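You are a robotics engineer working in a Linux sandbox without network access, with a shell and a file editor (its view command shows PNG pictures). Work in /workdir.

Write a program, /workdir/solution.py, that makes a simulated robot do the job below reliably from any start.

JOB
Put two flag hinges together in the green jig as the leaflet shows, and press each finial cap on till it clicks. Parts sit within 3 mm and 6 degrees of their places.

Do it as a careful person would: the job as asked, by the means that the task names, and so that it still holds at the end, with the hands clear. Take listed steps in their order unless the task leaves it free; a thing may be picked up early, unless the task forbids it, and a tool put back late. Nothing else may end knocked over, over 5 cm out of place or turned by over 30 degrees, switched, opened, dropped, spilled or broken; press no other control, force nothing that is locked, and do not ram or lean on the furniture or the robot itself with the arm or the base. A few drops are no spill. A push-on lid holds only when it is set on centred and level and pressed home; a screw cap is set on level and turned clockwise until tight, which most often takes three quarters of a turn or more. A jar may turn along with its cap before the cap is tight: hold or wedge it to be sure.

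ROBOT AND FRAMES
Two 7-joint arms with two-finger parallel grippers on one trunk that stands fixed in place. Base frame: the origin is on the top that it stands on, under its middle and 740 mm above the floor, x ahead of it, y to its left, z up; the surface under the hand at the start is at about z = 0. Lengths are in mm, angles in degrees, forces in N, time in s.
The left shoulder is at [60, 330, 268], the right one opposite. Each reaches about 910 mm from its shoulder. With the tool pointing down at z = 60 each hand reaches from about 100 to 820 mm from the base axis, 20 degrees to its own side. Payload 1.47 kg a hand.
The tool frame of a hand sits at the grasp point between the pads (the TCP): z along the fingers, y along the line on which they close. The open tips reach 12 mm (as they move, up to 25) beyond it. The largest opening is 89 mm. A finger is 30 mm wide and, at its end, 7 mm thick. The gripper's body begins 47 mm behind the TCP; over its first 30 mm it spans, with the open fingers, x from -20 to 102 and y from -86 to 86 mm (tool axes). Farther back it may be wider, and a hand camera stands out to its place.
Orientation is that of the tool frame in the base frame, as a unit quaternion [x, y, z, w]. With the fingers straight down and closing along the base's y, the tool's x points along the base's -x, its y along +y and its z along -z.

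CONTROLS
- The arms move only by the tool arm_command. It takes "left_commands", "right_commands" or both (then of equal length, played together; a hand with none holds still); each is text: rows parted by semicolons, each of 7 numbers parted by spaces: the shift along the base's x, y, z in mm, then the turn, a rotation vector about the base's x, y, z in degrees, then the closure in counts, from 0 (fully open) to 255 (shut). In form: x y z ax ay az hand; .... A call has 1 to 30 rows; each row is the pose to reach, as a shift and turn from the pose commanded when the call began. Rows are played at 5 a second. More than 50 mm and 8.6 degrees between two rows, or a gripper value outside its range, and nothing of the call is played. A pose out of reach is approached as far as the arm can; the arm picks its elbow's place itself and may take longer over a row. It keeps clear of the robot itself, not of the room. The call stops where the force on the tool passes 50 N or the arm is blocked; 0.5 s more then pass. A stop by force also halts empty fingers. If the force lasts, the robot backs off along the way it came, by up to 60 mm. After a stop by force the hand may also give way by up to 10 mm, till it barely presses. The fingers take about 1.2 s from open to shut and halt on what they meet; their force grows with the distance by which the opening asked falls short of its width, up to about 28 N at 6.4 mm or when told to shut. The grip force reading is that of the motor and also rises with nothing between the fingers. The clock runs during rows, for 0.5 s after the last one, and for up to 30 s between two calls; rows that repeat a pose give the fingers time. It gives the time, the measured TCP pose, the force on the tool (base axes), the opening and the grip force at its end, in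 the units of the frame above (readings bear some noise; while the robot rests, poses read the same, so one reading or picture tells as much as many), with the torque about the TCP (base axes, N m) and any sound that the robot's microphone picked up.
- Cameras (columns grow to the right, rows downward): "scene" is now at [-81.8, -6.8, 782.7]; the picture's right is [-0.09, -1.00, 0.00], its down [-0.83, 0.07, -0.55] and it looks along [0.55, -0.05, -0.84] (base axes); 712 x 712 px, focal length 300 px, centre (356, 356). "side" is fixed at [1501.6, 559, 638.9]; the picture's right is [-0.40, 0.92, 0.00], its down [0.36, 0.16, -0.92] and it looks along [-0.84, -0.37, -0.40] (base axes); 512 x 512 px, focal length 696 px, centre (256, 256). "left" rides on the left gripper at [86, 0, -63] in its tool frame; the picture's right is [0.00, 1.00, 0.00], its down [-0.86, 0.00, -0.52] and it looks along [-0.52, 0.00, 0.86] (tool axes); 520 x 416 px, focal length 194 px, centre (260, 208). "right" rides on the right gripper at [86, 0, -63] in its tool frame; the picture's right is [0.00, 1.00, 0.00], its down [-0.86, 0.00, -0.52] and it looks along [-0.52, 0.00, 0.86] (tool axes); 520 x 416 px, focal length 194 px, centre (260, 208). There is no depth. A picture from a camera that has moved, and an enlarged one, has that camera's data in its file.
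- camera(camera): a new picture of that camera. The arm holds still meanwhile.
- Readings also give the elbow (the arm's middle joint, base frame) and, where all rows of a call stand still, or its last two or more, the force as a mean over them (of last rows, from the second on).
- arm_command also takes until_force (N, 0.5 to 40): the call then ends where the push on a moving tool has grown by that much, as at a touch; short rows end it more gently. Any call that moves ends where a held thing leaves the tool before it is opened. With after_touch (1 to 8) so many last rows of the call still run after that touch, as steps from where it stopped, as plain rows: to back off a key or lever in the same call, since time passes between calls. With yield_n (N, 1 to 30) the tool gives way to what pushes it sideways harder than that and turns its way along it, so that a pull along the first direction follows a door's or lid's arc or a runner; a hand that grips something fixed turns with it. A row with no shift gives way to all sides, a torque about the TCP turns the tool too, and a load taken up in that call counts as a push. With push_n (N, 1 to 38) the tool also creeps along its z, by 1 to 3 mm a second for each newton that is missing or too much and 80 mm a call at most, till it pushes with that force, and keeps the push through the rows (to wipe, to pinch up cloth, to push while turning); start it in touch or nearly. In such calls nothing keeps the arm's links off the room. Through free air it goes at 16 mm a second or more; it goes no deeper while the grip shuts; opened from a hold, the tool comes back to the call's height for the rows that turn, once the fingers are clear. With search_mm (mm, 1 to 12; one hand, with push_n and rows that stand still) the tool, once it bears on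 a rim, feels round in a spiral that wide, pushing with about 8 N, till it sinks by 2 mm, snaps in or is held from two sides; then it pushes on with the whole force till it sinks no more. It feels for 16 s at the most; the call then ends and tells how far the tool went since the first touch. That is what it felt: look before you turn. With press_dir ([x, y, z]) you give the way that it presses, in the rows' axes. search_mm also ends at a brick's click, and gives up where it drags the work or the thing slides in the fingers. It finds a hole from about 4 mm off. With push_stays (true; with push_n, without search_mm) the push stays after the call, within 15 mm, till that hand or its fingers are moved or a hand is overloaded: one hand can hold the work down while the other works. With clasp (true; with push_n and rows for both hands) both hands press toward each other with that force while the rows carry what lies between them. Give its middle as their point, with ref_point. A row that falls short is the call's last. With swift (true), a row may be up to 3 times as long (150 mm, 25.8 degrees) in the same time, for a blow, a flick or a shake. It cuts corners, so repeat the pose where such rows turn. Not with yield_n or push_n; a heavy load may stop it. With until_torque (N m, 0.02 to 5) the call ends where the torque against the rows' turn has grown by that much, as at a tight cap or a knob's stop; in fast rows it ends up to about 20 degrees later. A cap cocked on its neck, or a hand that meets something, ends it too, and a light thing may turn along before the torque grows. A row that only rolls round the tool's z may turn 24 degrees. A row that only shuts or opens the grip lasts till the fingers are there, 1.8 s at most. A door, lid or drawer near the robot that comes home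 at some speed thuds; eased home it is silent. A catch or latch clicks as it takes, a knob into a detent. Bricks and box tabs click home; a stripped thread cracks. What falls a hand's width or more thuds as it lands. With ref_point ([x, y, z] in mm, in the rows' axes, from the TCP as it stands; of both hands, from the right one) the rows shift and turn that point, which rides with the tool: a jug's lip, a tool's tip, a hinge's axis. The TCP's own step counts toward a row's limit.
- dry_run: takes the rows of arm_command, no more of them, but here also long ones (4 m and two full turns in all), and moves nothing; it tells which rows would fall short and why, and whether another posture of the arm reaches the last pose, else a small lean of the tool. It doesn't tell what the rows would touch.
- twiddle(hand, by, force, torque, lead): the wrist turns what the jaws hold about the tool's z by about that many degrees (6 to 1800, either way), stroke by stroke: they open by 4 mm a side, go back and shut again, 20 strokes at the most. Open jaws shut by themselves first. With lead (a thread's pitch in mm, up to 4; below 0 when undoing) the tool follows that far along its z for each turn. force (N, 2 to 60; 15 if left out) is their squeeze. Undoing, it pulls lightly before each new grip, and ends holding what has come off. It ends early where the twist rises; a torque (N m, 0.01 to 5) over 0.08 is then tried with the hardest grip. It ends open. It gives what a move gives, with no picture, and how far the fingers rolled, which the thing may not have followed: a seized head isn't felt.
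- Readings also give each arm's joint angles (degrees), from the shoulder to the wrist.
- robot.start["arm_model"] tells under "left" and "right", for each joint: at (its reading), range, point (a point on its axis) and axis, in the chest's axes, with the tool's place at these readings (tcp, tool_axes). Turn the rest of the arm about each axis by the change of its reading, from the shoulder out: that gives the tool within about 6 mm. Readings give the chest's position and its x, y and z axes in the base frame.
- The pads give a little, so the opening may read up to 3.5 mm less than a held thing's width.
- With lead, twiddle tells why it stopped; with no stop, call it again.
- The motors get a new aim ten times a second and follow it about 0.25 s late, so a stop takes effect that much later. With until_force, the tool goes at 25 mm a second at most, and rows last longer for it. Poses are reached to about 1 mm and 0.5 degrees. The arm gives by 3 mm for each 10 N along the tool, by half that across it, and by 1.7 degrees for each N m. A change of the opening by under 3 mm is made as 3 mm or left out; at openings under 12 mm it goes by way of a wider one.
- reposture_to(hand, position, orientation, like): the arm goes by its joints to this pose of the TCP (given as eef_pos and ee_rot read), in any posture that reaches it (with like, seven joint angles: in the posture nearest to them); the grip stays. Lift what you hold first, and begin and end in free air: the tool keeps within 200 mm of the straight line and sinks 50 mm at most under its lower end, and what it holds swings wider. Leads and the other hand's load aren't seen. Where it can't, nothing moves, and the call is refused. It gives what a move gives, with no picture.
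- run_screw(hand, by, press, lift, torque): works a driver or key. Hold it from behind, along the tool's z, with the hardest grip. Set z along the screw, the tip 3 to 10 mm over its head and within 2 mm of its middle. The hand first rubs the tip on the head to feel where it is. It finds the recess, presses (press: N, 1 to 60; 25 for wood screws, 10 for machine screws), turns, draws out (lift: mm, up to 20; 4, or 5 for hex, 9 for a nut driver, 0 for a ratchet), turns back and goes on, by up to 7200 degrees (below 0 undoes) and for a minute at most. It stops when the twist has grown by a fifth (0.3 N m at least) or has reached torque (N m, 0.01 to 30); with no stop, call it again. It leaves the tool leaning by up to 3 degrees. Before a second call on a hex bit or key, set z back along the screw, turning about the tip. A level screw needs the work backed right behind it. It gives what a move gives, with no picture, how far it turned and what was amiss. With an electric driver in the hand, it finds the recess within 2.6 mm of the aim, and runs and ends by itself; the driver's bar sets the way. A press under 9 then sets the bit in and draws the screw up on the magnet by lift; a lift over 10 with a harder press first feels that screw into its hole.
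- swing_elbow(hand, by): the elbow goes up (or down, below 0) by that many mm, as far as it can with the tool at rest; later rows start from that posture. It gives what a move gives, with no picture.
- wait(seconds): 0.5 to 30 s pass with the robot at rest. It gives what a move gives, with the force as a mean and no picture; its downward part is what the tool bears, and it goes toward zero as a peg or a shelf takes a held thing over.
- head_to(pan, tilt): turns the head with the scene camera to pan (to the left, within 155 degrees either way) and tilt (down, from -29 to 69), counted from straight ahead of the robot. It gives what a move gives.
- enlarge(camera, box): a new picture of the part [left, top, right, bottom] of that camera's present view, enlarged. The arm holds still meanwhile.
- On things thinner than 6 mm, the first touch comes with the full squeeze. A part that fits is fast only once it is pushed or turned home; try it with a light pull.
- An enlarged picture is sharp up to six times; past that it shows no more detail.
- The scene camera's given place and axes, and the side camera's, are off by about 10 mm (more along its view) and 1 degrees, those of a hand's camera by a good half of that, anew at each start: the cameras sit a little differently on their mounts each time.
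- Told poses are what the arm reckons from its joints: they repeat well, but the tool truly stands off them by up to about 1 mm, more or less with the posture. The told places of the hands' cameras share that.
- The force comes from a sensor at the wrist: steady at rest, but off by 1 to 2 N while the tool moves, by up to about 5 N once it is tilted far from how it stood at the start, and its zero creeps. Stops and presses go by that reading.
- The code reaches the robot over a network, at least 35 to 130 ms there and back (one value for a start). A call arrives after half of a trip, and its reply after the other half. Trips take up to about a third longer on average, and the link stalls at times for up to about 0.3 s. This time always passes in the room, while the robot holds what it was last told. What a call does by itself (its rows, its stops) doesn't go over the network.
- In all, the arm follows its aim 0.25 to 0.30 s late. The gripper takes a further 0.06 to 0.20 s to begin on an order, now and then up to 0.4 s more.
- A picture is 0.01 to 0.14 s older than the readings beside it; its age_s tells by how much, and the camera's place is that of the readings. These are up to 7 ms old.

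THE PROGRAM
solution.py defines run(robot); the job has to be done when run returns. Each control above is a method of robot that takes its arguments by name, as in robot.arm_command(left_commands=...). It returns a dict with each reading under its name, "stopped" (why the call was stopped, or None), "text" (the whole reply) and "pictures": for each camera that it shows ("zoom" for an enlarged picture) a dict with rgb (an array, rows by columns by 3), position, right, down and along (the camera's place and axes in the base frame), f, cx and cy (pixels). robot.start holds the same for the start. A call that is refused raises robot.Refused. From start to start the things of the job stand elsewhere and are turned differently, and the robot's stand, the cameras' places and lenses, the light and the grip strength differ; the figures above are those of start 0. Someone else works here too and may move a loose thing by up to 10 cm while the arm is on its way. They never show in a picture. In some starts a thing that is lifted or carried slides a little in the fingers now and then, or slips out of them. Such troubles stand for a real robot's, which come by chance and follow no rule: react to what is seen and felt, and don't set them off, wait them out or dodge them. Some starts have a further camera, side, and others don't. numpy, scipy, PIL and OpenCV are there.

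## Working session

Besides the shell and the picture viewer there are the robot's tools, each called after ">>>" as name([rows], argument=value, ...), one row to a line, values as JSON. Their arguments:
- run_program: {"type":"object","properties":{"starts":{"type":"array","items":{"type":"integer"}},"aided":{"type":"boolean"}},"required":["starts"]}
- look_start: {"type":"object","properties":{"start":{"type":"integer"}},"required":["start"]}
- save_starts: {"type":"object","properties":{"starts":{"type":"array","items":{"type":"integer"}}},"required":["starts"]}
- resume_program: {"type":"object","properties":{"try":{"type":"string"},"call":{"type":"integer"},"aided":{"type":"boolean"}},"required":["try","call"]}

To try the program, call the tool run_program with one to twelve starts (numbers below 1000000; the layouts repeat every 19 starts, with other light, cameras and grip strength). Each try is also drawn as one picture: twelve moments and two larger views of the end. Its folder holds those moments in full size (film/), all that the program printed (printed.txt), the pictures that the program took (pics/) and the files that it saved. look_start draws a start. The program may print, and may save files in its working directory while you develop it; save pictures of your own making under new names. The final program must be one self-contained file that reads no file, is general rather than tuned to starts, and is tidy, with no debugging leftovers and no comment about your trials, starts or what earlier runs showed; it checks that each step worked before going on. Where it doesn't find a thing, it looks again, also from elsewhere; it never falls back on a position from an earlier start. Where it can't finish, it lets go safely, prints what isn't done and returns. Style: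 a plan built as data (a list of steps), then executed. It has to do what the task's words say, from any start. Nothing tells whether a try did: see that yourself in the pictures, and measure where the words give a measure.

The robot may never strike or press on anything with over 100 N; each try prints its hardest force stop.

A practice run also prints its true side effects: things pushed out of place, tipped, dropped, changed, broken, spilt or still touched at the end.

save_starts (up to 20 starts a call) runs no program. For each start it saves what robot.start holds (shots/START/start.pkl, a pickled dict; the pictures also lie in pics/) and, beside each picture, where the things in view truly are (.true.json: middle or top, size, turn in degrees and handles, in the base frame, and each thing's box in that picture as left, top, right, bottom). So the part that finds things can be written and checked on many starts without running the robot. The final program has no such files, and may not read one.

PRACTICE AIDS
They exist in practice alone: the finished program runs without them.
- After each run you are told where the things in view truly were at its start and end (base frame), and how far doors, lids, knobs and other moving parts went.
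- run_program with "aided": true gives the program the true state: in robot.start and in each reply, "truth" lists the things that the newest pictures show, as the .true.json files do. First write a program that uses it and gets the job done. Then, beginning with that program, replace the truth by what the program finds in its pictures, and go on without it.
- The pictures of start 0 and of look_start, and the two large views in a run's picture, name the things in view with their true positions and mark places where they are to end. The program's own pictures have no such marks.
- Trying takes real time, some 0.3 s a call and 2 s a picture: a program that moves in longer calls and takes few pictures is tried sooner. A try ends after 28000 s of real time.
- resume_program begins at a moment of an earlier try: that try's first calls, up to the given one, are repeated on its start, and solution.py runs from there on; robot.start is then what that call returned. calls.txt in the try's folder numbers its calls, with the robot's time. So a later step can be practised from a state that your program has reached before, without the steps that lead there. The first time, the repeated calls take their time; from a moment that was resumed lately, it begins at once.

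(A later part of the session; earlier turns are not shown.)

```bash
cd /workdir && cat src/p8_planning.py src/p9_handling.py
```

```text
# ---------------------------------------------------------------- choosing grips and routes

MOST_TILT = 62.0        # of the tool from straight down
STAND_OFF = 100.0       # how far back along the tool a hand begins and ends its work on a part
ENTRY = 12.0            # how far over its goal a part begins to go straight down
SIGHTING = 45.0         # how far back from there the hand looks at the goal
AWKWARD = 10.0          # the cost of a stance from which it is worth looking further
SPINS = np.array([turn(Z, angle) for angle in range(0, 360, 15)])


@dataclass(eq=False)
class Pinch:
    """Two opposite sides of a part that the pads can bear on, in a frame whose y axis joins them."""
    at: np.ndarray
    width: float
    sides: tuple            # for each pad, the points (x, z) that it should cover
    least: float            # the share of them that gives a hold
    cost: float = 0.0
    walls: tuple = ()       # planes (normal, height) in the part's frame that the fingers must stay over
    skim: float = 1.0       # how far the fingers stay over what the part lies on
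    sure: bool = True       # it holds the part truly enough for a seat


@dataclass(eq=False)
class Grip:
    at: np.ndarray          # the tool in the part's frame
    pinch: Pinch
    opening: float
    cost: float = 0.0
    skims: bool = False     # the fingertips have to feel for the top under the part


@dataclass
class Stance:
    at: np.ndarray
    joints: np.ndarray
    cost: float


@dataclass
class Goal:
    """Where a part is to go: any of some poses, which differ by a turn about the vertical."""
    poses: np.ndarray
    floor: float            # the fingers stay over this height
    depth: float = 0.0      # how far the part slides down a pin or into a socket

    def nearest(self, at):
        return self.poses[np.argmax(self.poses[:, :3, :3].reshape(-1, 9) @ at[:3, :3].ravel())]


@dataclass
class Transfer:
    arm: Arm
    part: Thing
    grip: Grip
    pick: Stance
    put: Stance
    goal: Goal
    cost: float

    @property
    def end(self):
        return self.put.at @ inverse(self.grip.at)


def cheapest(transfers):
    return min(filter(None, transfers), key=lambda transfer: transfer.cost, default=None)


def across(width, z0, z1, least, **more):
    return Pinch(np.eye(4), width, (grid((0,), np.linspace(z0, z1, 12)),) * 2, least, **more)


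def end_to_end(slope):
    """From a leaf's barrel to the end of its flag, at a slope that keeps the finger at the flag the lower one."""
    drop, length = 56 * np.sin(np.radians(slope)), np.arange(-12, 12.1)
    sides = grid((0,), length), grid(drop + np.array([-1, 0, 1]), length)
    return Pinch(turn(Z, slope - 90) @ shift(y=23.4), 64.8, sides, 0.03, 6.0, skim=0.2, sure=False)


def by_flag(middle, cost):
    return Pinch(np.eye(4), 3, (grid(middle + np.arange(-10, 11, 4), np.arange(5, 20, 3)),) * 2, 0.3, cost, ((X, 12),))


def by_ends(kind, points, cost):
    return Pinch(turn(X, 90), kind.height, (points,) * 2, 0.6, cost, sure=False)


def rim_to_ball(angle):
    """From the rim of a lying cap to its ball, at some degrees to its axis."""
    at = turn(X, 90 + angle)
    rim, ball = carry(inverse(at), [(0, np.copysign(8.85, angle), -14), 6.5 * Z + 7 * at[:3, 1]])
    sides = tuple(grid((-2, 2), z + np.array([-2, 2])) for z in (rim[2], ball[2]))
    return Pinch(at @ shift(y=(rim + ball)[1] / 2), round(ball[1] - rim[1], 1), sides, 0.6, 6.0, sure=False)


PINCHES = {PIN: [across(10, 16, 50, 0.25), across(10, 10, 22, 0.35, cost=4, skim=0.2)],
           LEAF: [by_flag(32, 0), by_flag(54, 3), across(18, 12, 19, 0.6, cost=4), *map(end_to_end, (-5, 0, 5)),
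                  by_ends(LEAF, grid((-7, 7, 14), (-2, 2)), 2),
                  *(by_ends(LEAF, grid((-4, 4), (rim,)), 6) for rim in (-7.3, 7.3))],
           RING: [across(22, -3.5, 3.5, 0.4)],
           WASHER: [across(22, -2, 2, 0.3, skim=0.2)],
           CAP: [across(18, -13.5, -0.5, 0.35), by_ends(CAP, grid((-2, 2), (-2, 2)), 4),
                 across(15, 4, 10, 0.75, cost=5, walls=((Z, 1.5),), sure=False), *map(rim_to_ball, (-45, -25, 25, 45))]}


@lru_cache(maxsize=None)
def holds_of(pinch, side, lean):
    """The tool's pose over a pinch, the shifts of it that give a hold, and what each costs, the best first."""
    offsets = grid(np.arange(-16, 16.1), np.arange(-18, 6.1, 0.25))
    centre, axes = np.concatenate(pinch.sides).mean(0), turn(Z, side) @ turn(Y, lean)
    covered = []
    for points in pinch.sides:
        x, z = (((points - centre) @ axes[:3:2, :3:2]) + offsets[:, None]).transpose(2, 0, 1)
        covered.append(np.clip(np.minimum(15 - np.abs(x), -1.42 - z) / 1.5, 0, 1).mean(1))
    hold = np.minimum(*covered)
    offsets, hold = offsets[hold >= pinch.least], hold[hold >= pinch.least]
    costs = pinch.cost + 3 * pinch.least / hold + (offsets[:, 0] / 14) ** 2 + np.abs(offsets[:, 1] + 6) / 100
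    shifts = np.column_stack([-offsets[:, 0], 0 * hold, -offsets[:, 1] - finger_reach(pinch.width)])
    return pinch.at @ shift(centre[0], 0, centre[1]) @ axes, shifts[np.argsort(costs)], np.sort(costs)


def grips_of(pinch, ends, asides):
    """The grips by a pinch that keep the fingers over the floor (normal, height) at both ends of a transfer.

    They hold the part at various depths, and at least as far from the middle of the pads as the asides tell.
    """
    if max(abs(pinch.at[:3, 1] @ normal) for normal, _ in ends) > 0.45:
        return
    tips = np.concatenate([carry(at, solid.corners) for at in finger_frames(pinch.width) for solid in FINGER.solids])
    for side, lean in itertools.product((0, 180), np.arange(0, 360, 7.5)):
        along = (pinch.at @ turn(Z, side) @ turn(Y, lean))[:3, 2]
        tilts = np.array([angle_between(-along, normal) for normal, _ in ends])
        if tilts.max() > MOST_TILT:
            continue
        tool, shifts, costs = holds_of(pinch, side, lean)
        room = [(carry(tool, tips) @ normal).min() + shifts @ (normal @ tool[:3, :3]) - height
                for normal, height in (*ends, *pinch.walls)]
        allowed = [(room[0] >= pinch.skim + rise) & (np.min(room[1:], 0) >= 0) & (shifts[:, 0] * aside >= aside ** 2)
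                   for rise, aside in itertools.product((-4, 0, 2.5, 5, 9, 12, 16), asides)]
        for best, (spare, cost) in itertools.product({np.argmax(ok) for ok in allowed if ok.any()}, ((11, 0), (5, 3))):
            cost += costs[best] + (tilts / 15 + (tilts / 30) ** 2).sum()
            yield Grip(tool @ pose(shifts[best]), pinch, max(pinch.width + spare, 12), cost, 0 < room[0][best] < 0.9)


def backed(at, by):
    return at @ shift(z=-by)


def lifted(at, by):
    return shift(z=by) @ at


def way_out(at, depth):
    """From where a part is gripped, so deep on a pin, to where the hand is free to swing."""
    free = lifted(at, depth + 20)
    return [free, backed(free, STAND_OFF - 20)]


def way_in(at, depth):
    """The poses from which a hand looks at the goal, and from which it goes straight down."""
    entry = lifted(at, depth + ENTRY)
    return [backed(entry, SIGHTING), entry]


def either_way_up(kind, at):
    return [at, at @ turn(X, 180)][:1 + kind.reversible]


def put_down_as(part):
    """The attitudes in which to put a part down; a small one at last also tipped, so that it settles by itself."""
    kind, up = part.kind, part.at[2, :3]
    rests = kind.rests[1:2] if kind in (PIN, CAP) else kind.rests if kind is LEAF else kind.rests[:1]
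    rests = [at for rest in rests for at in either_way_up(kind, rest)]
    tipped = [at @ turn(np.cross(up, at[2, :3]), 30) for at in rests if angle_between(up, at[2, :3]) > 25]
    return [over_origin(kind, at) for at in rests + tipped * (kind in (RING, WASHER, CAP))]


def settled(part):
    """A part as it comes to rest when it is let go on the table."""
    flat = part.placed(squared_up(part, 35))
    return flat.placed(lifted(flat.at, -flat.lowest))


@lru_cache(maxsize=64)
def closing_cloud(width, opening):
    return Cloud(hand_points(width)[0], *hand_points(opening))


class Planner:
    """Works out which arm takes a part, how, and by way of which stops."""

    def __init__(self, mover):
        self.mover, self.rig, self.bench = mover, mover.rig, mover.bench
        self.failures = []      # the tool's poses at which gripping or putting down did not work

    def stance(self, arm, part, grip, poses, carrying):
        """The best of these tool poses at which to grip or let go; carrying gives the way of the full hand from it."""
        cloud = closing_cloud(grip.pinch.width, grip.opening)
        with self.bench.supposing(without=[part]):
            poses = poses[self.mover.hand_room(arm, cloud, poses, 1) > -0.6]
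            if not len(poses):
                return None
            near, wide = (self.mover.hand_room(arm, cloud, lifted(poses, by), by) for by in (3, 10))
            failed = sum((np.abs(poses - failure)[:, :3] < [0.2, 0.2, 0.2, 8]).all((1, 2)) for failure in self.failures)
            crowded = np.interp(cloud.room(poses, KEPT_FREE, 0), (-40, -4, -1), (80, 10, 0))
            costs = 2 * (3 - near) + 0.15 * (10 - wide) + 8 * failed ** 2 + crowded
            load = Cloud((carry(inverse(grip.at), part.shape.skin(8)), 0.0))
            for at, joints, cost in itertools.islice(self.mover.postures(arm, poses[near > 0.8], costs[near > 0.8]), 5):
                stops = [at, *carrying(at)]
                full = [between(a, b, 12) for a, b in zip(stops, stops[1:])]
                sweep = [*full[0], *full[1], *between(at, backed(at, STAND_OFF), 12)]
                if (self.mover.hand_room(arm, cloud, sweep, 1).min() > 0.5
                        and self.mover.hand_room(arm, load, full[1], 3).min() > 2
                        and self.mover.follow(arm, sweep, joints) is not None):
                    return Stance(at, joints, cost)
        return None

    def putting(self, arm, part, grip, goal):
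        return self.stance(arm, part, grip, goal.poses @ grip.at, lambda at: way_in(at, goal.depth)[::-1])

    def pressing(self, cap):
        """The arm and the stance that put the shut fingertips on a cap's ball, as upright as can be."""
        for tilt in (0, 8, -8, 16, -16, 24):
            grip = Grip(backed(shift(z=CAP.height / 2) @ turn(Y, 180 + tilt), finger_reach(0)), across(0, 0, 0, 0), 0)
            stances = [(arm, self.putting(arm, cap, grip, Goal(cap.at @ SPINS, 0))) for arm in self.rig.arms]
            if any(stance for _, stance in stances):
                return min(stances, key=lambda entry: entry[1].cost if entry[1] else np.inf)
        raise Trouble("no hand can get on top of the cap")

    def picks(self, part, goal):
        """The grips that suit both a part's attitude and the goal's, the best first, and their stances."""
        up, goal_up, depth = part.at[2, :3], goal.poses[0, 2, :3], self.bench.depth_on_pin(part)
        ends = (up, part.lowest - part.at[2, 3]), (goal_up, goal.floor - goal.poses[0, 2, 3])
        spins = SPINS if part.kind.round and abs(up[2]) > 0.99 else SPINS[:1]
        asides = (0, -8, 8, -12, 12) if len(spins) == 1 and self.bench.is_hemmed_in(part) else (0,)
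        grips = [grip for pinch in PINCHES[part.kind] if pinch.sure or not goal.depth
                 for grip in grips_of(pinch, ends, asides) if len(spins) == 1 or grip.at[1, 1] > 0]

        @lru_cache(maxsize=None)
        def pick(grip, arm):
            return self.stance(arm, part, grip, part.at @ spins @ grip.at, lambda at: way_out(at, depth))

        return sorted(grips, key=lambda grip: grip.cost), pick

    def arms_for(self, *points):
        return [arm for arm in self.rig.arms
                if all(np.linalg.norm(point - arm.chain.shoulder) < 930 for point in points)]

    def transfer(self, part, goal, picks):
        """The best way to take a part to a goal in one grip, or None."""
        best, (grips, pick_of) = None, picks
        for grip, arm in itertools.product(grips, self.arms_for(part.middle, goal.poses[0, :3, 3])):
            if best and grip.cost > min(best.cost - 2, max(best.grip.cost + 6, best.cost - 10)):
                break
            pick = pick_of(grip, arm)
            put = pick and self.putting(arm, part, grip, goal)
            if put:
                hidden = part.kind is LEAF and goal.depth > 0 and inverse(grip.at)[0, 3] < -12
                cost = grip.cost + pick.cost + put.cost + 6 * hidden + (arm not in self.mover.working)
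                if not best or cost < best.cost:
                    best = Transfer(arm, part, grip, pick, put, goal, cost)
        return best

    def free_spots(self, part):
        """Places on the table with room to put a part down and take it again, the best first."""
        spots = carry(self.bench.jig.at, grid(np.arange(-420, 421, 30), np.arange(-270, 271, 30), (0,)))
        others = [*self.bench.besides(part), *TRUNK]
        feet = np.concatenate([carry(thing.at, thing.shape.skin(20)) for thing in others])
        table = cv2.convexHull(feet[feet[:, 2] < 3, :2].astype(np.float32))
        beyond = np.array([-cv2.pointPolygonTest(table, tuple(spot[:2]), True) for spot in spots])
        room = np.min([thing.clearance(spots + z * Z) for thing in others for z in (8, 90)], 0)
        reach = np.abs([np.linalg.norm((spots - arm.chain.shoulder)[:, :2], axis=1) - 450 for arm in self.rig.arms])
        way = sum(np.linalg.norm(spots - thing.middle, axis=1) for thing in (part, self.bench.jig))
        costs = (np.maximum(130 - room, 0) / 15 + np.maximum(beyond, 0) / 12 + reach.min(0) / 100
                 + np.minimum(reach.max(0), 300) / 150 + way / 300)
        spots = spots[np.argsort(costs)][room[np.argsort(costs)] > 55]
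        for _ in range(6):
            if len(spots):
                yield spots[0]
                spots = spots[np.linalg.norm(spots - spots[0], axis=1) > 110]

    def stops(self, part):
        """Transfers that set a part down on free spots."""
        for rest in put_down_as(part):
            picks = self.picks(part, Goal(rest[None], 0.2))
            headings = [SPINS] if part.kind.round and abs(rest[2, 2]) > 0.99 else [SPINS[i::12] for i in (0, 6, 3, 9)]
            for spot, spins in itertools.product(self.free_spots(part), headings):
                transfer = self.transfer(part, Goal(pose(spot) @ spins @ rest, 0.2), picks)
                if transfer:
                    yield transfer

    def route(self, part, goal, hops):
        """The first of so many transfers that take a part to its goal, with the cost of them all; or None."""
        if hops == 1:
            goals = [replace(goal, poses=poses) for poses in either_way_up(part.kind, goal.poses)]
            return cheapest(self.transfer(part, one, self.picks(part, one)) for one in goals)
        best, to_beat = None, np.inf
        for first in itertools.islice(self.stops(part), 12):
            moved = settled(part.placed(first.end))
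            with self.bench.supposing(without=[part], also=[moved]):
                rest = first.cost < to_beat and self.route(moved, goal, hops - 1)
            if rest:
                best, to_beat = cheapest([best, replace(first, cost=first.cost + rest.cost)]), first.cost - 4
                if max(first.pick.cost, first.put.cost) < AWKWARD:
                    break
        return best


# ---------------------------------------------------------------- handling parts

TOUCH = 5.0             # N: the push at which a feeling move ends
FIRM = 40.0             # N: the hardest push on a cap
HOME = 3.5              # a part that is felt to land no higher than this over its goal is there

# Where to feel for a pin's tip, and for a socket: along the grip and across it.
TIP_PROBES = ((0, 3), (0, -3), (3, 0), (-3, 0), (0, 6), (0, -6))
SOCKET_PROBES = ((0, 1.4), (0, -1.4), (0, 2.8), (0, -2.8), (0, 4.2), (0, -4.2))


def has_entered(kind, short, depth):
    """Whether a part that lands so far over its goal has found the way down to it."""
    return short < max(depth - (2.5 if kind is PIN else 5), HOME + 2 * (not depth))


def pivoted(load, pads, angle):
    return pose(pads) @ turn(Y, angle) @ pose(-pads) @ load.at


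def held_part(view, load, pads, down):
    """How a part is seen to sit between the pads; it may have swung about them and slid down."""
    def merit(guess):
        along_sight = (guess.middle - load.middle) @ unit(load.middle - view.eye)
        return guess.score - 0.01 * guess.offset_from(load) - 0.04 * abs(along_sight)

    seen = max(fit_closely(view, load, ACROSS), fit_closely(view, load, IN_FINGERS), key=merit)
    if seen.score > 0.6 and seen.offset_from(load) < 1.8:
        return seen
    guesses = [load.placed(pose(slide * down * [1, 0, 1]) @ pivoted(load, pads, angle))
               for slide, angle in grid((0, 4, 8), np.arange(-36, 37, 12))]
    return max(seen, *(fit_closely(view, guess, IN_FINGERS) for guess in guesses), key=merit)


def held_pin(view, pin, pads, felt):
    """The same for a pin. A shift across the pads looks like one along its axis, unless its reach has been felt."""
    way, freedom = (X, PIVOTING) if felt else (Z, DANGLING)
    guesses = [pin.placed(pivoted(pin, pads, angle) @ pose(slide * way))
               for slide, angle in grid(np.arange(-9, 7, 3), np.arange(-25, 26, 5))]
    return max((fit_closely(view, guess, freedom, axes=guess.at[:3, :3], pivot=pads) for guess in guesses),
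               key=lambda seen: seen.score - np.interp(seen.offset_from(pin), (0, 4, 50), (0, 0.05, 0.15)))


class Hands:
    """Picks parts up, puts them down and presses on them."""

    def __init__(self, planner):
        self.planner, self.mover, self.bench = planner, planner.mover, planner.bench
        self.unseen = set()     # the parts that a hand on its way to them did not see

    def reach(self, arm, target, stance):
        """Swings to a pose near a stance, in a posture like its own."""
        joints = self.mover.follow(arm, [target], stance.joints)
        if joints is None:
            raise Trouble("the pose is out of reach")
        self.mover.travel(arm, target, joints[0])

    def sight(self, arm, part):
        """Measures a part afresh from where the hand is; tells whether it is still there."""
        view = arm.view(part.middle, part.shape.radius + 12)
        steep = angle_between(view.eye - part.middle, Z) < 50 and not is_leaning(part)
        freedom = ACROSS if not steep else SLIDING if part.kind.round and abs(part.at[2, 2]) > 0.99 else ON_TOP
        seen = fit_closely(view, part, freedom, self.bench.besides(part))
        log("sight", seen.middle - part.middle, rotation_vector(part.at, seen.at), "%.2f" % seen.score)
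        if seen.score < 0.35 or seen.offset_from(part) > 6:
            return False
        part.at = seen.at
        return True

    def approach(self, transfer):
        """Brings the open fingers round a part, with two looks at it on the way."""
        arm, part = transfer.arm, transfer.part
        tool = inverse(part.at) @ transfer.pick.at
        for back, step in ((40, 20), (5, 5)):
            if not self.sight(arm, part) and part not in self.unseen:
                self.unseen.add(part)
                raise Trouble(f"the {part.kind.name} is not seen where it was")
            stopped = arm.line(backed(part.at @ tool, back), step, until_force=TOUCH)
            if stopped:
                break
        self.unseen.discard(part)
        if not stopped:
            arm.line(part.at @ tool, 1.5, until_force=TOUCH)
        log("at grip", six(inverse(part.at @ tool) @ arm.at))
        if distance(arm.at, part.at @ tool) > 3:
            raise Trouble(f"the fingers met something on their way to the {part.kind.name}")

    @staticmethod
    def skim(arm, grip):
        """Feels for the top under the open fingers, and takes the height at which they will just graze it as they close."""
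        planned = arm.aim
        growth = (finger_reach(grip.pinch.width) - finger_reach(grip.opening)) * -planned[2, 2]
        touched = arm.line(lifted(planned, -growth - 3.5), 0.8, until_force=3)
        log("skim", bool(touched), arm.at[2, 3] + growth - planned[2, 3], arm.reading("contact_force"))
        arm.line(lifted(planned, arm.at[2, 3] + growth - 0.3 - planned[2, 3]) if touched else planned)

    def pick(self, transfer):
        arm, part, grip = transfer.arm, transfer.part, transfer.grip
        start = backed(transfer.pick.at, STAND_OFF)
        arm.set_gap(grip.opening)
        self.reach(arm, start, transfer.pick)
        try:
            self.approach(transfer)
            if grip.skims:
                self.skim(arm, grip)
            arm.set_gap(0)
            if not arm.spans(grip.pinch.width):
                arm.set_gap(grip.opening)
                raise Trouble(f"the fingers did not close on the {part.kind.name}")
        except Trouble:
            arm.line(start, 15)
            raise
        arm.load, arm.grip = part.placed(inverse(grip.at)), grip
        free, away = way_out(arm.aim, self.bench.depth_on_pin(part))
        self.bench.things.remove(part)
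        if arm.play(between(arm.aim, free, 6) + between(free, away, 20)):
            arm.line(away, 15)
        self.check_hold(arm)

    @staticmethod
    def check_hold(arm):
        if not arm.holds():
            raise Trouble(f"the {arm.load.kind.name} has slipped out of the fingers")

    def measure_load(self, arm, felt):
        """Sees how the part sits in the fingers; tells whether it has slid in them."""
        self.check_hold(arm)
        load, width = arm.load, arm.grip.pinch.width
        hand = [obstacle(gripper_shape(round(width))), *(obstacle(FINGER, at) for at in finger_frames(width))]
        view = arm.in_hand(arm.view(carry(arm.at, load.middle), 1.3 * load.shape.radius + 8), hand)
        pads = (finger_reach(width) - 7) * Z
        log_load(arm, load)
        seen = held_pin(view, load, pads, felt) if load.kind is PIN else held_part(view, load, pads, -arm.at[2, :3])
        log("SLID" if seen.offset_from(load) > 2.5 else "load", seen.middle - load.middle, rotation_vector(load.at, seen.at), "%.2f" % seen.score, "gap", arm.gap)
        if seen.score < 0.35:
            return False
        arm.load = seen
        return seen.offset_from(load) > 2.5

    def hover(self, arm, goal, stance, felt=False):
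        """Brings the load before its goal; gives the stance that takes it there as it now sits in the fingers."""
        end = stance.at @ arm.load.at
        self.reach(arm, way_in(stance.at, goal.depth)[0], stance)
        if self.measure_load(arm, felt):
            stance = self.planner.putting(arm, arm.load, replace(arm.grip, at=inverse(arm.load.at)), goal)
            if not stance:
                raise Trouble(f"the {arm.load.kind.name} has slid too far in the fingers")
            end = stance.at @ arm.load.at
            self.reach(arm, way_in(stance.at, goal.depth)[0], stance)
            self.measure_load(arm, felt)
        return stance, end

    def sound(self, arm, goal, stance):
        """Feels on the jig's top, beside the socket, how far a pin reaches down from the fingers."""
        start, beside = arm.aim, pose(21 * self.bench.jig.at[:3, 1] + goal.depth * Z)
        spot = beside @ self.tool_for(arm, goal.poses[0], stance.at)
        arm.line(lifted(spot, 25), 15)
        way = between(arm.aim, lifted(spot, 6), 5) + between(lifted(spot, 6), lifted(spot, -9), 1)
        if arm.play(way, until_force=TOUCH):
            log("SOUND" if abs(spot[2, 3] - arm.at[2, 3]) > 2.5 else "sound", arm.at[2, 3] - spot[2, 3])
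            arm.load.at = arm.load.at @ shift(z=spot[2, 3] - arm.at[2, 3])
        arm.play(between(arm.aim, lifted(spot, 25), 10) + between(lifted(spot, 25), start, 15))

    @staticmethod
    def tool_for(arm, end, planned):
        """The tool's pose that puts its load there; a round part keeps the planned heading of the hand."""
        load = arm.load
        if not load.kind.round or abs(load.at[1, 2]) > 0.7:
            return end @ inverse(load.at)
        held = frame(load.at[:3, 3], load.at[:3, 2], Y)
        return frame(end[:3, 3], end[:3, 2], planned[:3, 1]) @ inverse(held)

    @staticmethod
    def feel_down(arm, target, depth):
        """Feels down to a pose, slowly where the load enters and where it lands; tells how far over it that ended."""
        heights = [depth + ENTRY, depth + 3, max(depth - 4, 2.5), 2.5, -8]
        arm.play([at for top, end, step in zip(heights, heights[1:], (4, 1.2, 5, 1.0))
                  for at in between(lifted(target, top), lifted(target, end), step)], until_force=TOUCH)
        log("lowered %.1f of %.0f" % (arm.at[2, 3] - target[2, 3], depth))
        return arm.at[2, 3] - target[2, 3]

    @staticmethod
    def wriggle(arm, target):
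        """Works a load that has landed early down to a pose; tells how far over it that ended."""
        if arm.at[2, 3] - target[2, 3] > HOME and arm.holds():
            arm.play([arm.aim], push_n=10, search_mm=4, press_dir=[0, 0, -1])
            log("SEARCHED", arm.at[:3, 3] - target[:3, 3])
        return arm.at[2, 3] - target[2, 3]

    def lower(self, arm, target, depth):
        """Lowers the load to a pose, feeling round for the way where it lands early; tells how far over it it ends."""
        kind, level = arm.load.kind, frame(0 * Z, Z, target[:3, 1])
        arm.line(lifted(target, depth + ENTRY), 15)
        short = self.feel_down(arm, target, depth)
        if not depth:
            return short
        if kind is PIN:
            short = self.wriggle(arm, target)
        for probe in SOCKET_PROBES if kind is PIN else TIP_PROBES:
            if not has_entered(kind, short, depth) and arm.holds():
                spot, free = pose(carry(level, (*probe, 0))) @ target, lifted(arm.aim, max(depth + ENTRY - short, 0))
                arm.play([*between(arm.aim, free, 4), lifted(spot, depth + ENTRY)])
                log("PROBE", probe)
                short = self.feel_down(arm, spot, depth)
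        return self.wriggle(arm, target) if has_entered(kind, short, depth) else short

    @staticmethod
    def let_go(arm):
        arm.set_gap(arm.grip.opening)
        arm.load = None
        near = backed(arm.aim, 24)
        arm.play(between(arm.aim, near, 8) + between(near, backed(arm.aim, STAND_OFF), 20))

    def put(self, arm, goal, stance, aim=None):
        """Takes the load to its goal and lets go of it; aim tells by sight how far off the goal is. Gives the part."""
        kind = arm.load.kind
        for _ in range(3):
            stance, end = self.hover(arm, goal, stance)
            if kind is PIN and goal.depth:
                self.sound(arm, goal, stance)
                stance, end = self.hover(arm, goal, stance, felt=True)
            end = goal.nearest(end)
            end = pose(aim()) @ end if aim else end
            target = self.tool_for(arm, end, stance.at)
            short = self.lower(arm, target, goal.depth)
            if has_entered(kind, short, goal.depth) or not arm.holds():
                self.let_go(arm)
                return Thing(kind, lifted(end, short * (short > HOME) * bool(goal.depth)))
            arm.line(way_in(target, goal.depth)[1], 6)
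            arm.line(way_in(stance.at, goal.depth)[0], 15)
        raise Trouble(f"the {kind.name} does not come to rest where it should")

    def put_by(self, arm, goal, stance):
        """Puts the load down on the table."""
        part = settled(self.put(arm, goal, stance))
        self.bench.things.append(part)
        return part

    def set_down(self, arm):
        """Puts the load down wherever it can, as it would rest or else as it is held."""
        held = arm.load.placed(arm.at @ arm.load.at)
        as_held = over_origin(held.kind, held.at)
        rests = [at for rest in held.kind.rests for at in either_way_up(held.kind, rest)]
        for rest, height, spot in itertools.product([*rests, as_held], (0, 4, 10), self.planner.free_spots(held)):
            goal, grip = Goal(pose(spot + height * Z) @ SPINS @ rest, 0), replace(arm.grip, at=inverse(arm.load.at))
            if angle_between((rest @ grip.at)[:3, 2], -Z) < MOST_TILT:
                stance = self.planner.putting(arm, held, grip, goal)
                if stance:
                    return self.put_by(arm, goal, stance)
        raise Trouble(f"there is no room to put the {held.kind.name} down")

    @staticmethod
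    def bear_down(arm):
        """Pushes harder step by step till a click is heard, and holds the fingertips on their spot as the arm gives."""
        tip, clicks, first = finger_reach(0) * Z, arm.rig.clicks, arm.aim
        spot, idle = carry(arm.at, tip), arm.reading("contact_force")[2]
        for _ in range(26):
            drift, give = carry(arm.at, tip) - spot, carry(arm.aim, tip) - carry(arm.at, tip)
            deeper = np.clip((FIRM + idle - arm.reading("contact_force")[2]) / 3, 0, 2)
            sideways = (deeper * give / max(-give[2], 5) - 0.8 * drift) * [1, 1, 0]
            log("bear", drift, arm.reading("contact_force"), arm.rig.clicks)
            if arm.rig.clicks > clicks or np.linalg.norm(drift[:2]) > 4 or arm.bear_on(sideways - deeper * Z):
                break
        arm.line(first, 6)

    def press(self, cap):
        """Presses on a cap with the shut fingertips; tells whether they felt it."""
        arm, stance = self.planner.pressing(cap)
        self.planner.failures.append(stance.at)
        start, entry = way_in(stance.at, 0)
        arm.set_gap(0)
        self.reach(arm, start, stance)
        arm.line(entry, 15)
        felt = arm.line(lifted(stance.at, -6), 1.2, until_force=3)
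        log("touch", arm.at[:3, 3] - stance.at[:3, 3], "tilt %.0f" % angle_between(stance.at[:3, 2], -Z))
        if felt:
            self.bear_down(arm)
        arm.play(between(arm.aim, entry, 6) + between(entry, start, 15))
        return bool(felt)
```

```bash
cd /workdir && grep -E "at grip|TROUBLE|transfer" runs/030_start75/out.txt | sed 's/  */ /g' | cut -c1-170; cut -c1-220 runs/030_start75/cmds.txt | sed -n 86,100p; ls runs/030_start75; ls runs/030_start75/pics | head -60 | tr '\n' ' '
```

```text
 85 transfer right leaf [183. 325.8 20. ] tilt 0 s8.2 w 64.8 75.8 hold [15.4 23.4 14.7] tilts -23 -23 cost 27.8 to [ 440. -110. 20.] cpu 208
 96 at grip [-0.2 0.2 -6.1 -0.1 0. -0.1]
 97 TROUBLE the fingers met something on their way to the leaf
 104 transfer right leaf [183.4 324.9 20. ] tilt 0 s9.0 w 64.8 75.8 hold [15.4 23.4 14.7] tilts -23 -23 cost 31.8 to [ 440. -110. 20.] cpu 323
 111 at grip [-0.5 -0.4 -5.4 -0.1 0.3 -0.1]
 112 TROUBLE the fingers met something on their way to the leaf
 119 transfer right leaf [183.5 324.8 20. ] tilt 0 s9.1 w 64.8 75.8 hold [15.4 23.4 14.7] tilts -23 -23 cost 55.8 to [ 440. -110. 20.] cpu 430
 126 at grip [-0.4 -0.3 -6.2 0.1 0.2 0. ]
 127 TROUBLE the fingers met something on their way to the leaf
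 134 transfer right leaf [183.4 324.8 20. ] tilt 0 s8.9 w 3 14 hold [44.1 0. 0.1] tilts -37 -38 cost 69.2 to [ 8. 162. 20.] cpu 537
 143 at grip [ 0.5 -0.3 -32.4 -0.1 -0.1 -0.1]
 144 TROUBLE the fingers met something on their way to the leaf
 151 transfer right leaf [183.3 324.5 20. ] tilt 0 s7.0 w 3 14 hold [51.5 0. -8.6] tilts -37 -38 cost 70.8 to [ 8. 162. 20.] cpu 639
 160 at grip [ 0. -0.3 -48.7 -0.1 0. 0. ]
 161 TROUBLE the fingers met something on their way to the leaf
 165 transfer right leaf [183.5 324.6 20. ] tilt 0 s9.4 w 3 14 hold [51.5 0. -8.6] tilts -37 -38 cost 79.1 to [ 8. 162. 20.] cpu 749
 174 at grip [ 0.4 -0.6 -48.8 -0.3 0. 0. ]
 175 TROUBLE the fingers met something on their way to the leaf
 179 transfer right leaf [183.4 324.5 20. ] tilt 0 s9.0 w 3 14 hold [44.1 0. 0.1] tilts -37 -38 cost 79.9 to [ 8. 162. 20.] cpu 862
 187 at grip [ 0.2 -0.6 -29.9 -0.2 0.1 -0.1]
 188 TROUBLE the fingers met something on their way to the leaf
 193 transfer right leaf [183.4 325.1 20. ] tilt 0 s8.9 w 3 14 hold [44.1 0. 0.1] tilts -37 -38 cost 102.8 to [ 8. 162. 20.] cpu 969
 200 at grip [ 0.2 -0. -32.1 -0.1 0. 0. ]
 201 TROUBLE the fingers met something on their way to the leaf
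86 224.7 arm_ r 1 0.00 0.00 0.00 0.00 0.00 0.00 38  -> [13.1, -598.2, 445.7] F [-0.1, 0.5, 0.6] gap 76.0 0.0   
87 227.6 repo l 1   -> [13.5, 598.5, 445.5] F [0.2, 0.0, 0.2] gap 88.9 0.1 dq 5  
88 231.6 repo r 1   -> [456.5, -555.2, 429.1] F [-0.6, 0.2, 0.0] gap 76.0 0.1 dq 2  
89 234.7 repo r 1   -> [542.8, 68.2, 349.2] F [-0.1, 0.2, 0.4] gap 76.0 0.0 dq 3  
90 236.8 repo r 1   -> [335.5, 201.7, 222.3] F [-0.2, 0.0, 0.3] gap 76.0 0.0 dq 1  
91 239.2 repo r 1   -> [215.0, 320.6, 131.7] F [-0.4, 0.4, 0.4] gap 76.0 0.0 dq 2  
92 enlarge {'camera': 'right', 'box': [196, 130, 325, 233]}
93 242.4 arm_ r 3  -22.15 2.10 -55.43 0.00 0.00 -0.10 38 {'until_force': 5.0} -> [192.4, 322.3, 76.3] F [-0.2, 0.5, 0.5] gap 76.0 0.0   
94 enlarge {'camera': 'right', 'box': [172, 144, 349, 285]}
95 244.8 arm_ r 7  -13.28 2.11 -32.28 -0.02 -0.01 -0.18 38 {'until_force': 5.0} -> [179.7, 325.6, 45.3] F [1.1, 1.1, 2.6] gap 76.0 0.0   
96 246.1 arm_ r 4  -1.89 0.28 -4.62 0.00 0.00 0.00 38 {'until_force': 5.0} -> [179.2, 325.2, 45.2] F [-0.4, -0.3, 2.1] gap 76.0 0.0  STOP stopped in row 3 (right hand): the force on the tool changed by as much as was ask
97 248.2 arm_ r 7  35.21 -3.99 86.68 0.04 0.06 0.13 38  -> [214.7, 320.7, 131.7] F [-0.6, 0.6, -0.2] gap 76.0 0.0   
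98 251.7 repo r 1   -> [234.4, 310.6, 159.6] F [-0.5, 0.4, 0.3] gap 76.0 0.1 dq 1  
99 254.3 repo r 1   -> [328.8, 154.5, 135.5] F [-0.4, 0.3, 0.2] gap 76.0 0.1 dq 0  
100 256.2 repo r 1   -> [213.7, 193.9, 205.9] F [-0.3, 0.5, 0.6] gap 76.0 0.2 dq 4  
calls.txt
cmds.txt
film
film.png
out.txt
pics
printed.txt
rec.pkl
solution.py
state_104.pkl
state_119.pkl
state_134.pkl
state_151.pkl
state_165.pkl
state_179.pkl
state_193.pkl
state_57.pkl
state_85.pkl
000_left.json 000_left.png 000_right.json 000_right.png 000_scene.json 000_scene.png 000_side.json 000_side.png 005_zoom.json 005_zoom.png 006_zoom.json 006_zoom.png 008_zoom.json 008_zoom.png 009_zoom.json 009_zoom.png 011_zoom.json 011_zoom.png 012_zoom.json 012_zoom.png 015_zoom.json 015_zoom.png 016_zoom.json 016_zoom.png 018_left.json 018_left.png 021_left.json 021_left.png 023_left.json 023_left.png 024_right.json 024_right.png 027_right.json 027_right.png 029_right.json 029_right.png 048_zoom.json 048_zoom.png 050_zoom.json 050_zoom.png 052_zoom.json 052_zoom.png 059_zoom.json 059_zoom.png 061_zoom.json 061_zoom.png 065_zoom.json 065_zoom.png 069_zoom.json 069_zoom.png 071_zoom.json 071_zoom.png 074_zoom.json 074_zoom.png 076_zoom.json 076_zoom.png 079_zoom.json 079_zoom.png 081_zoom.json 081_zoom.png 
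```

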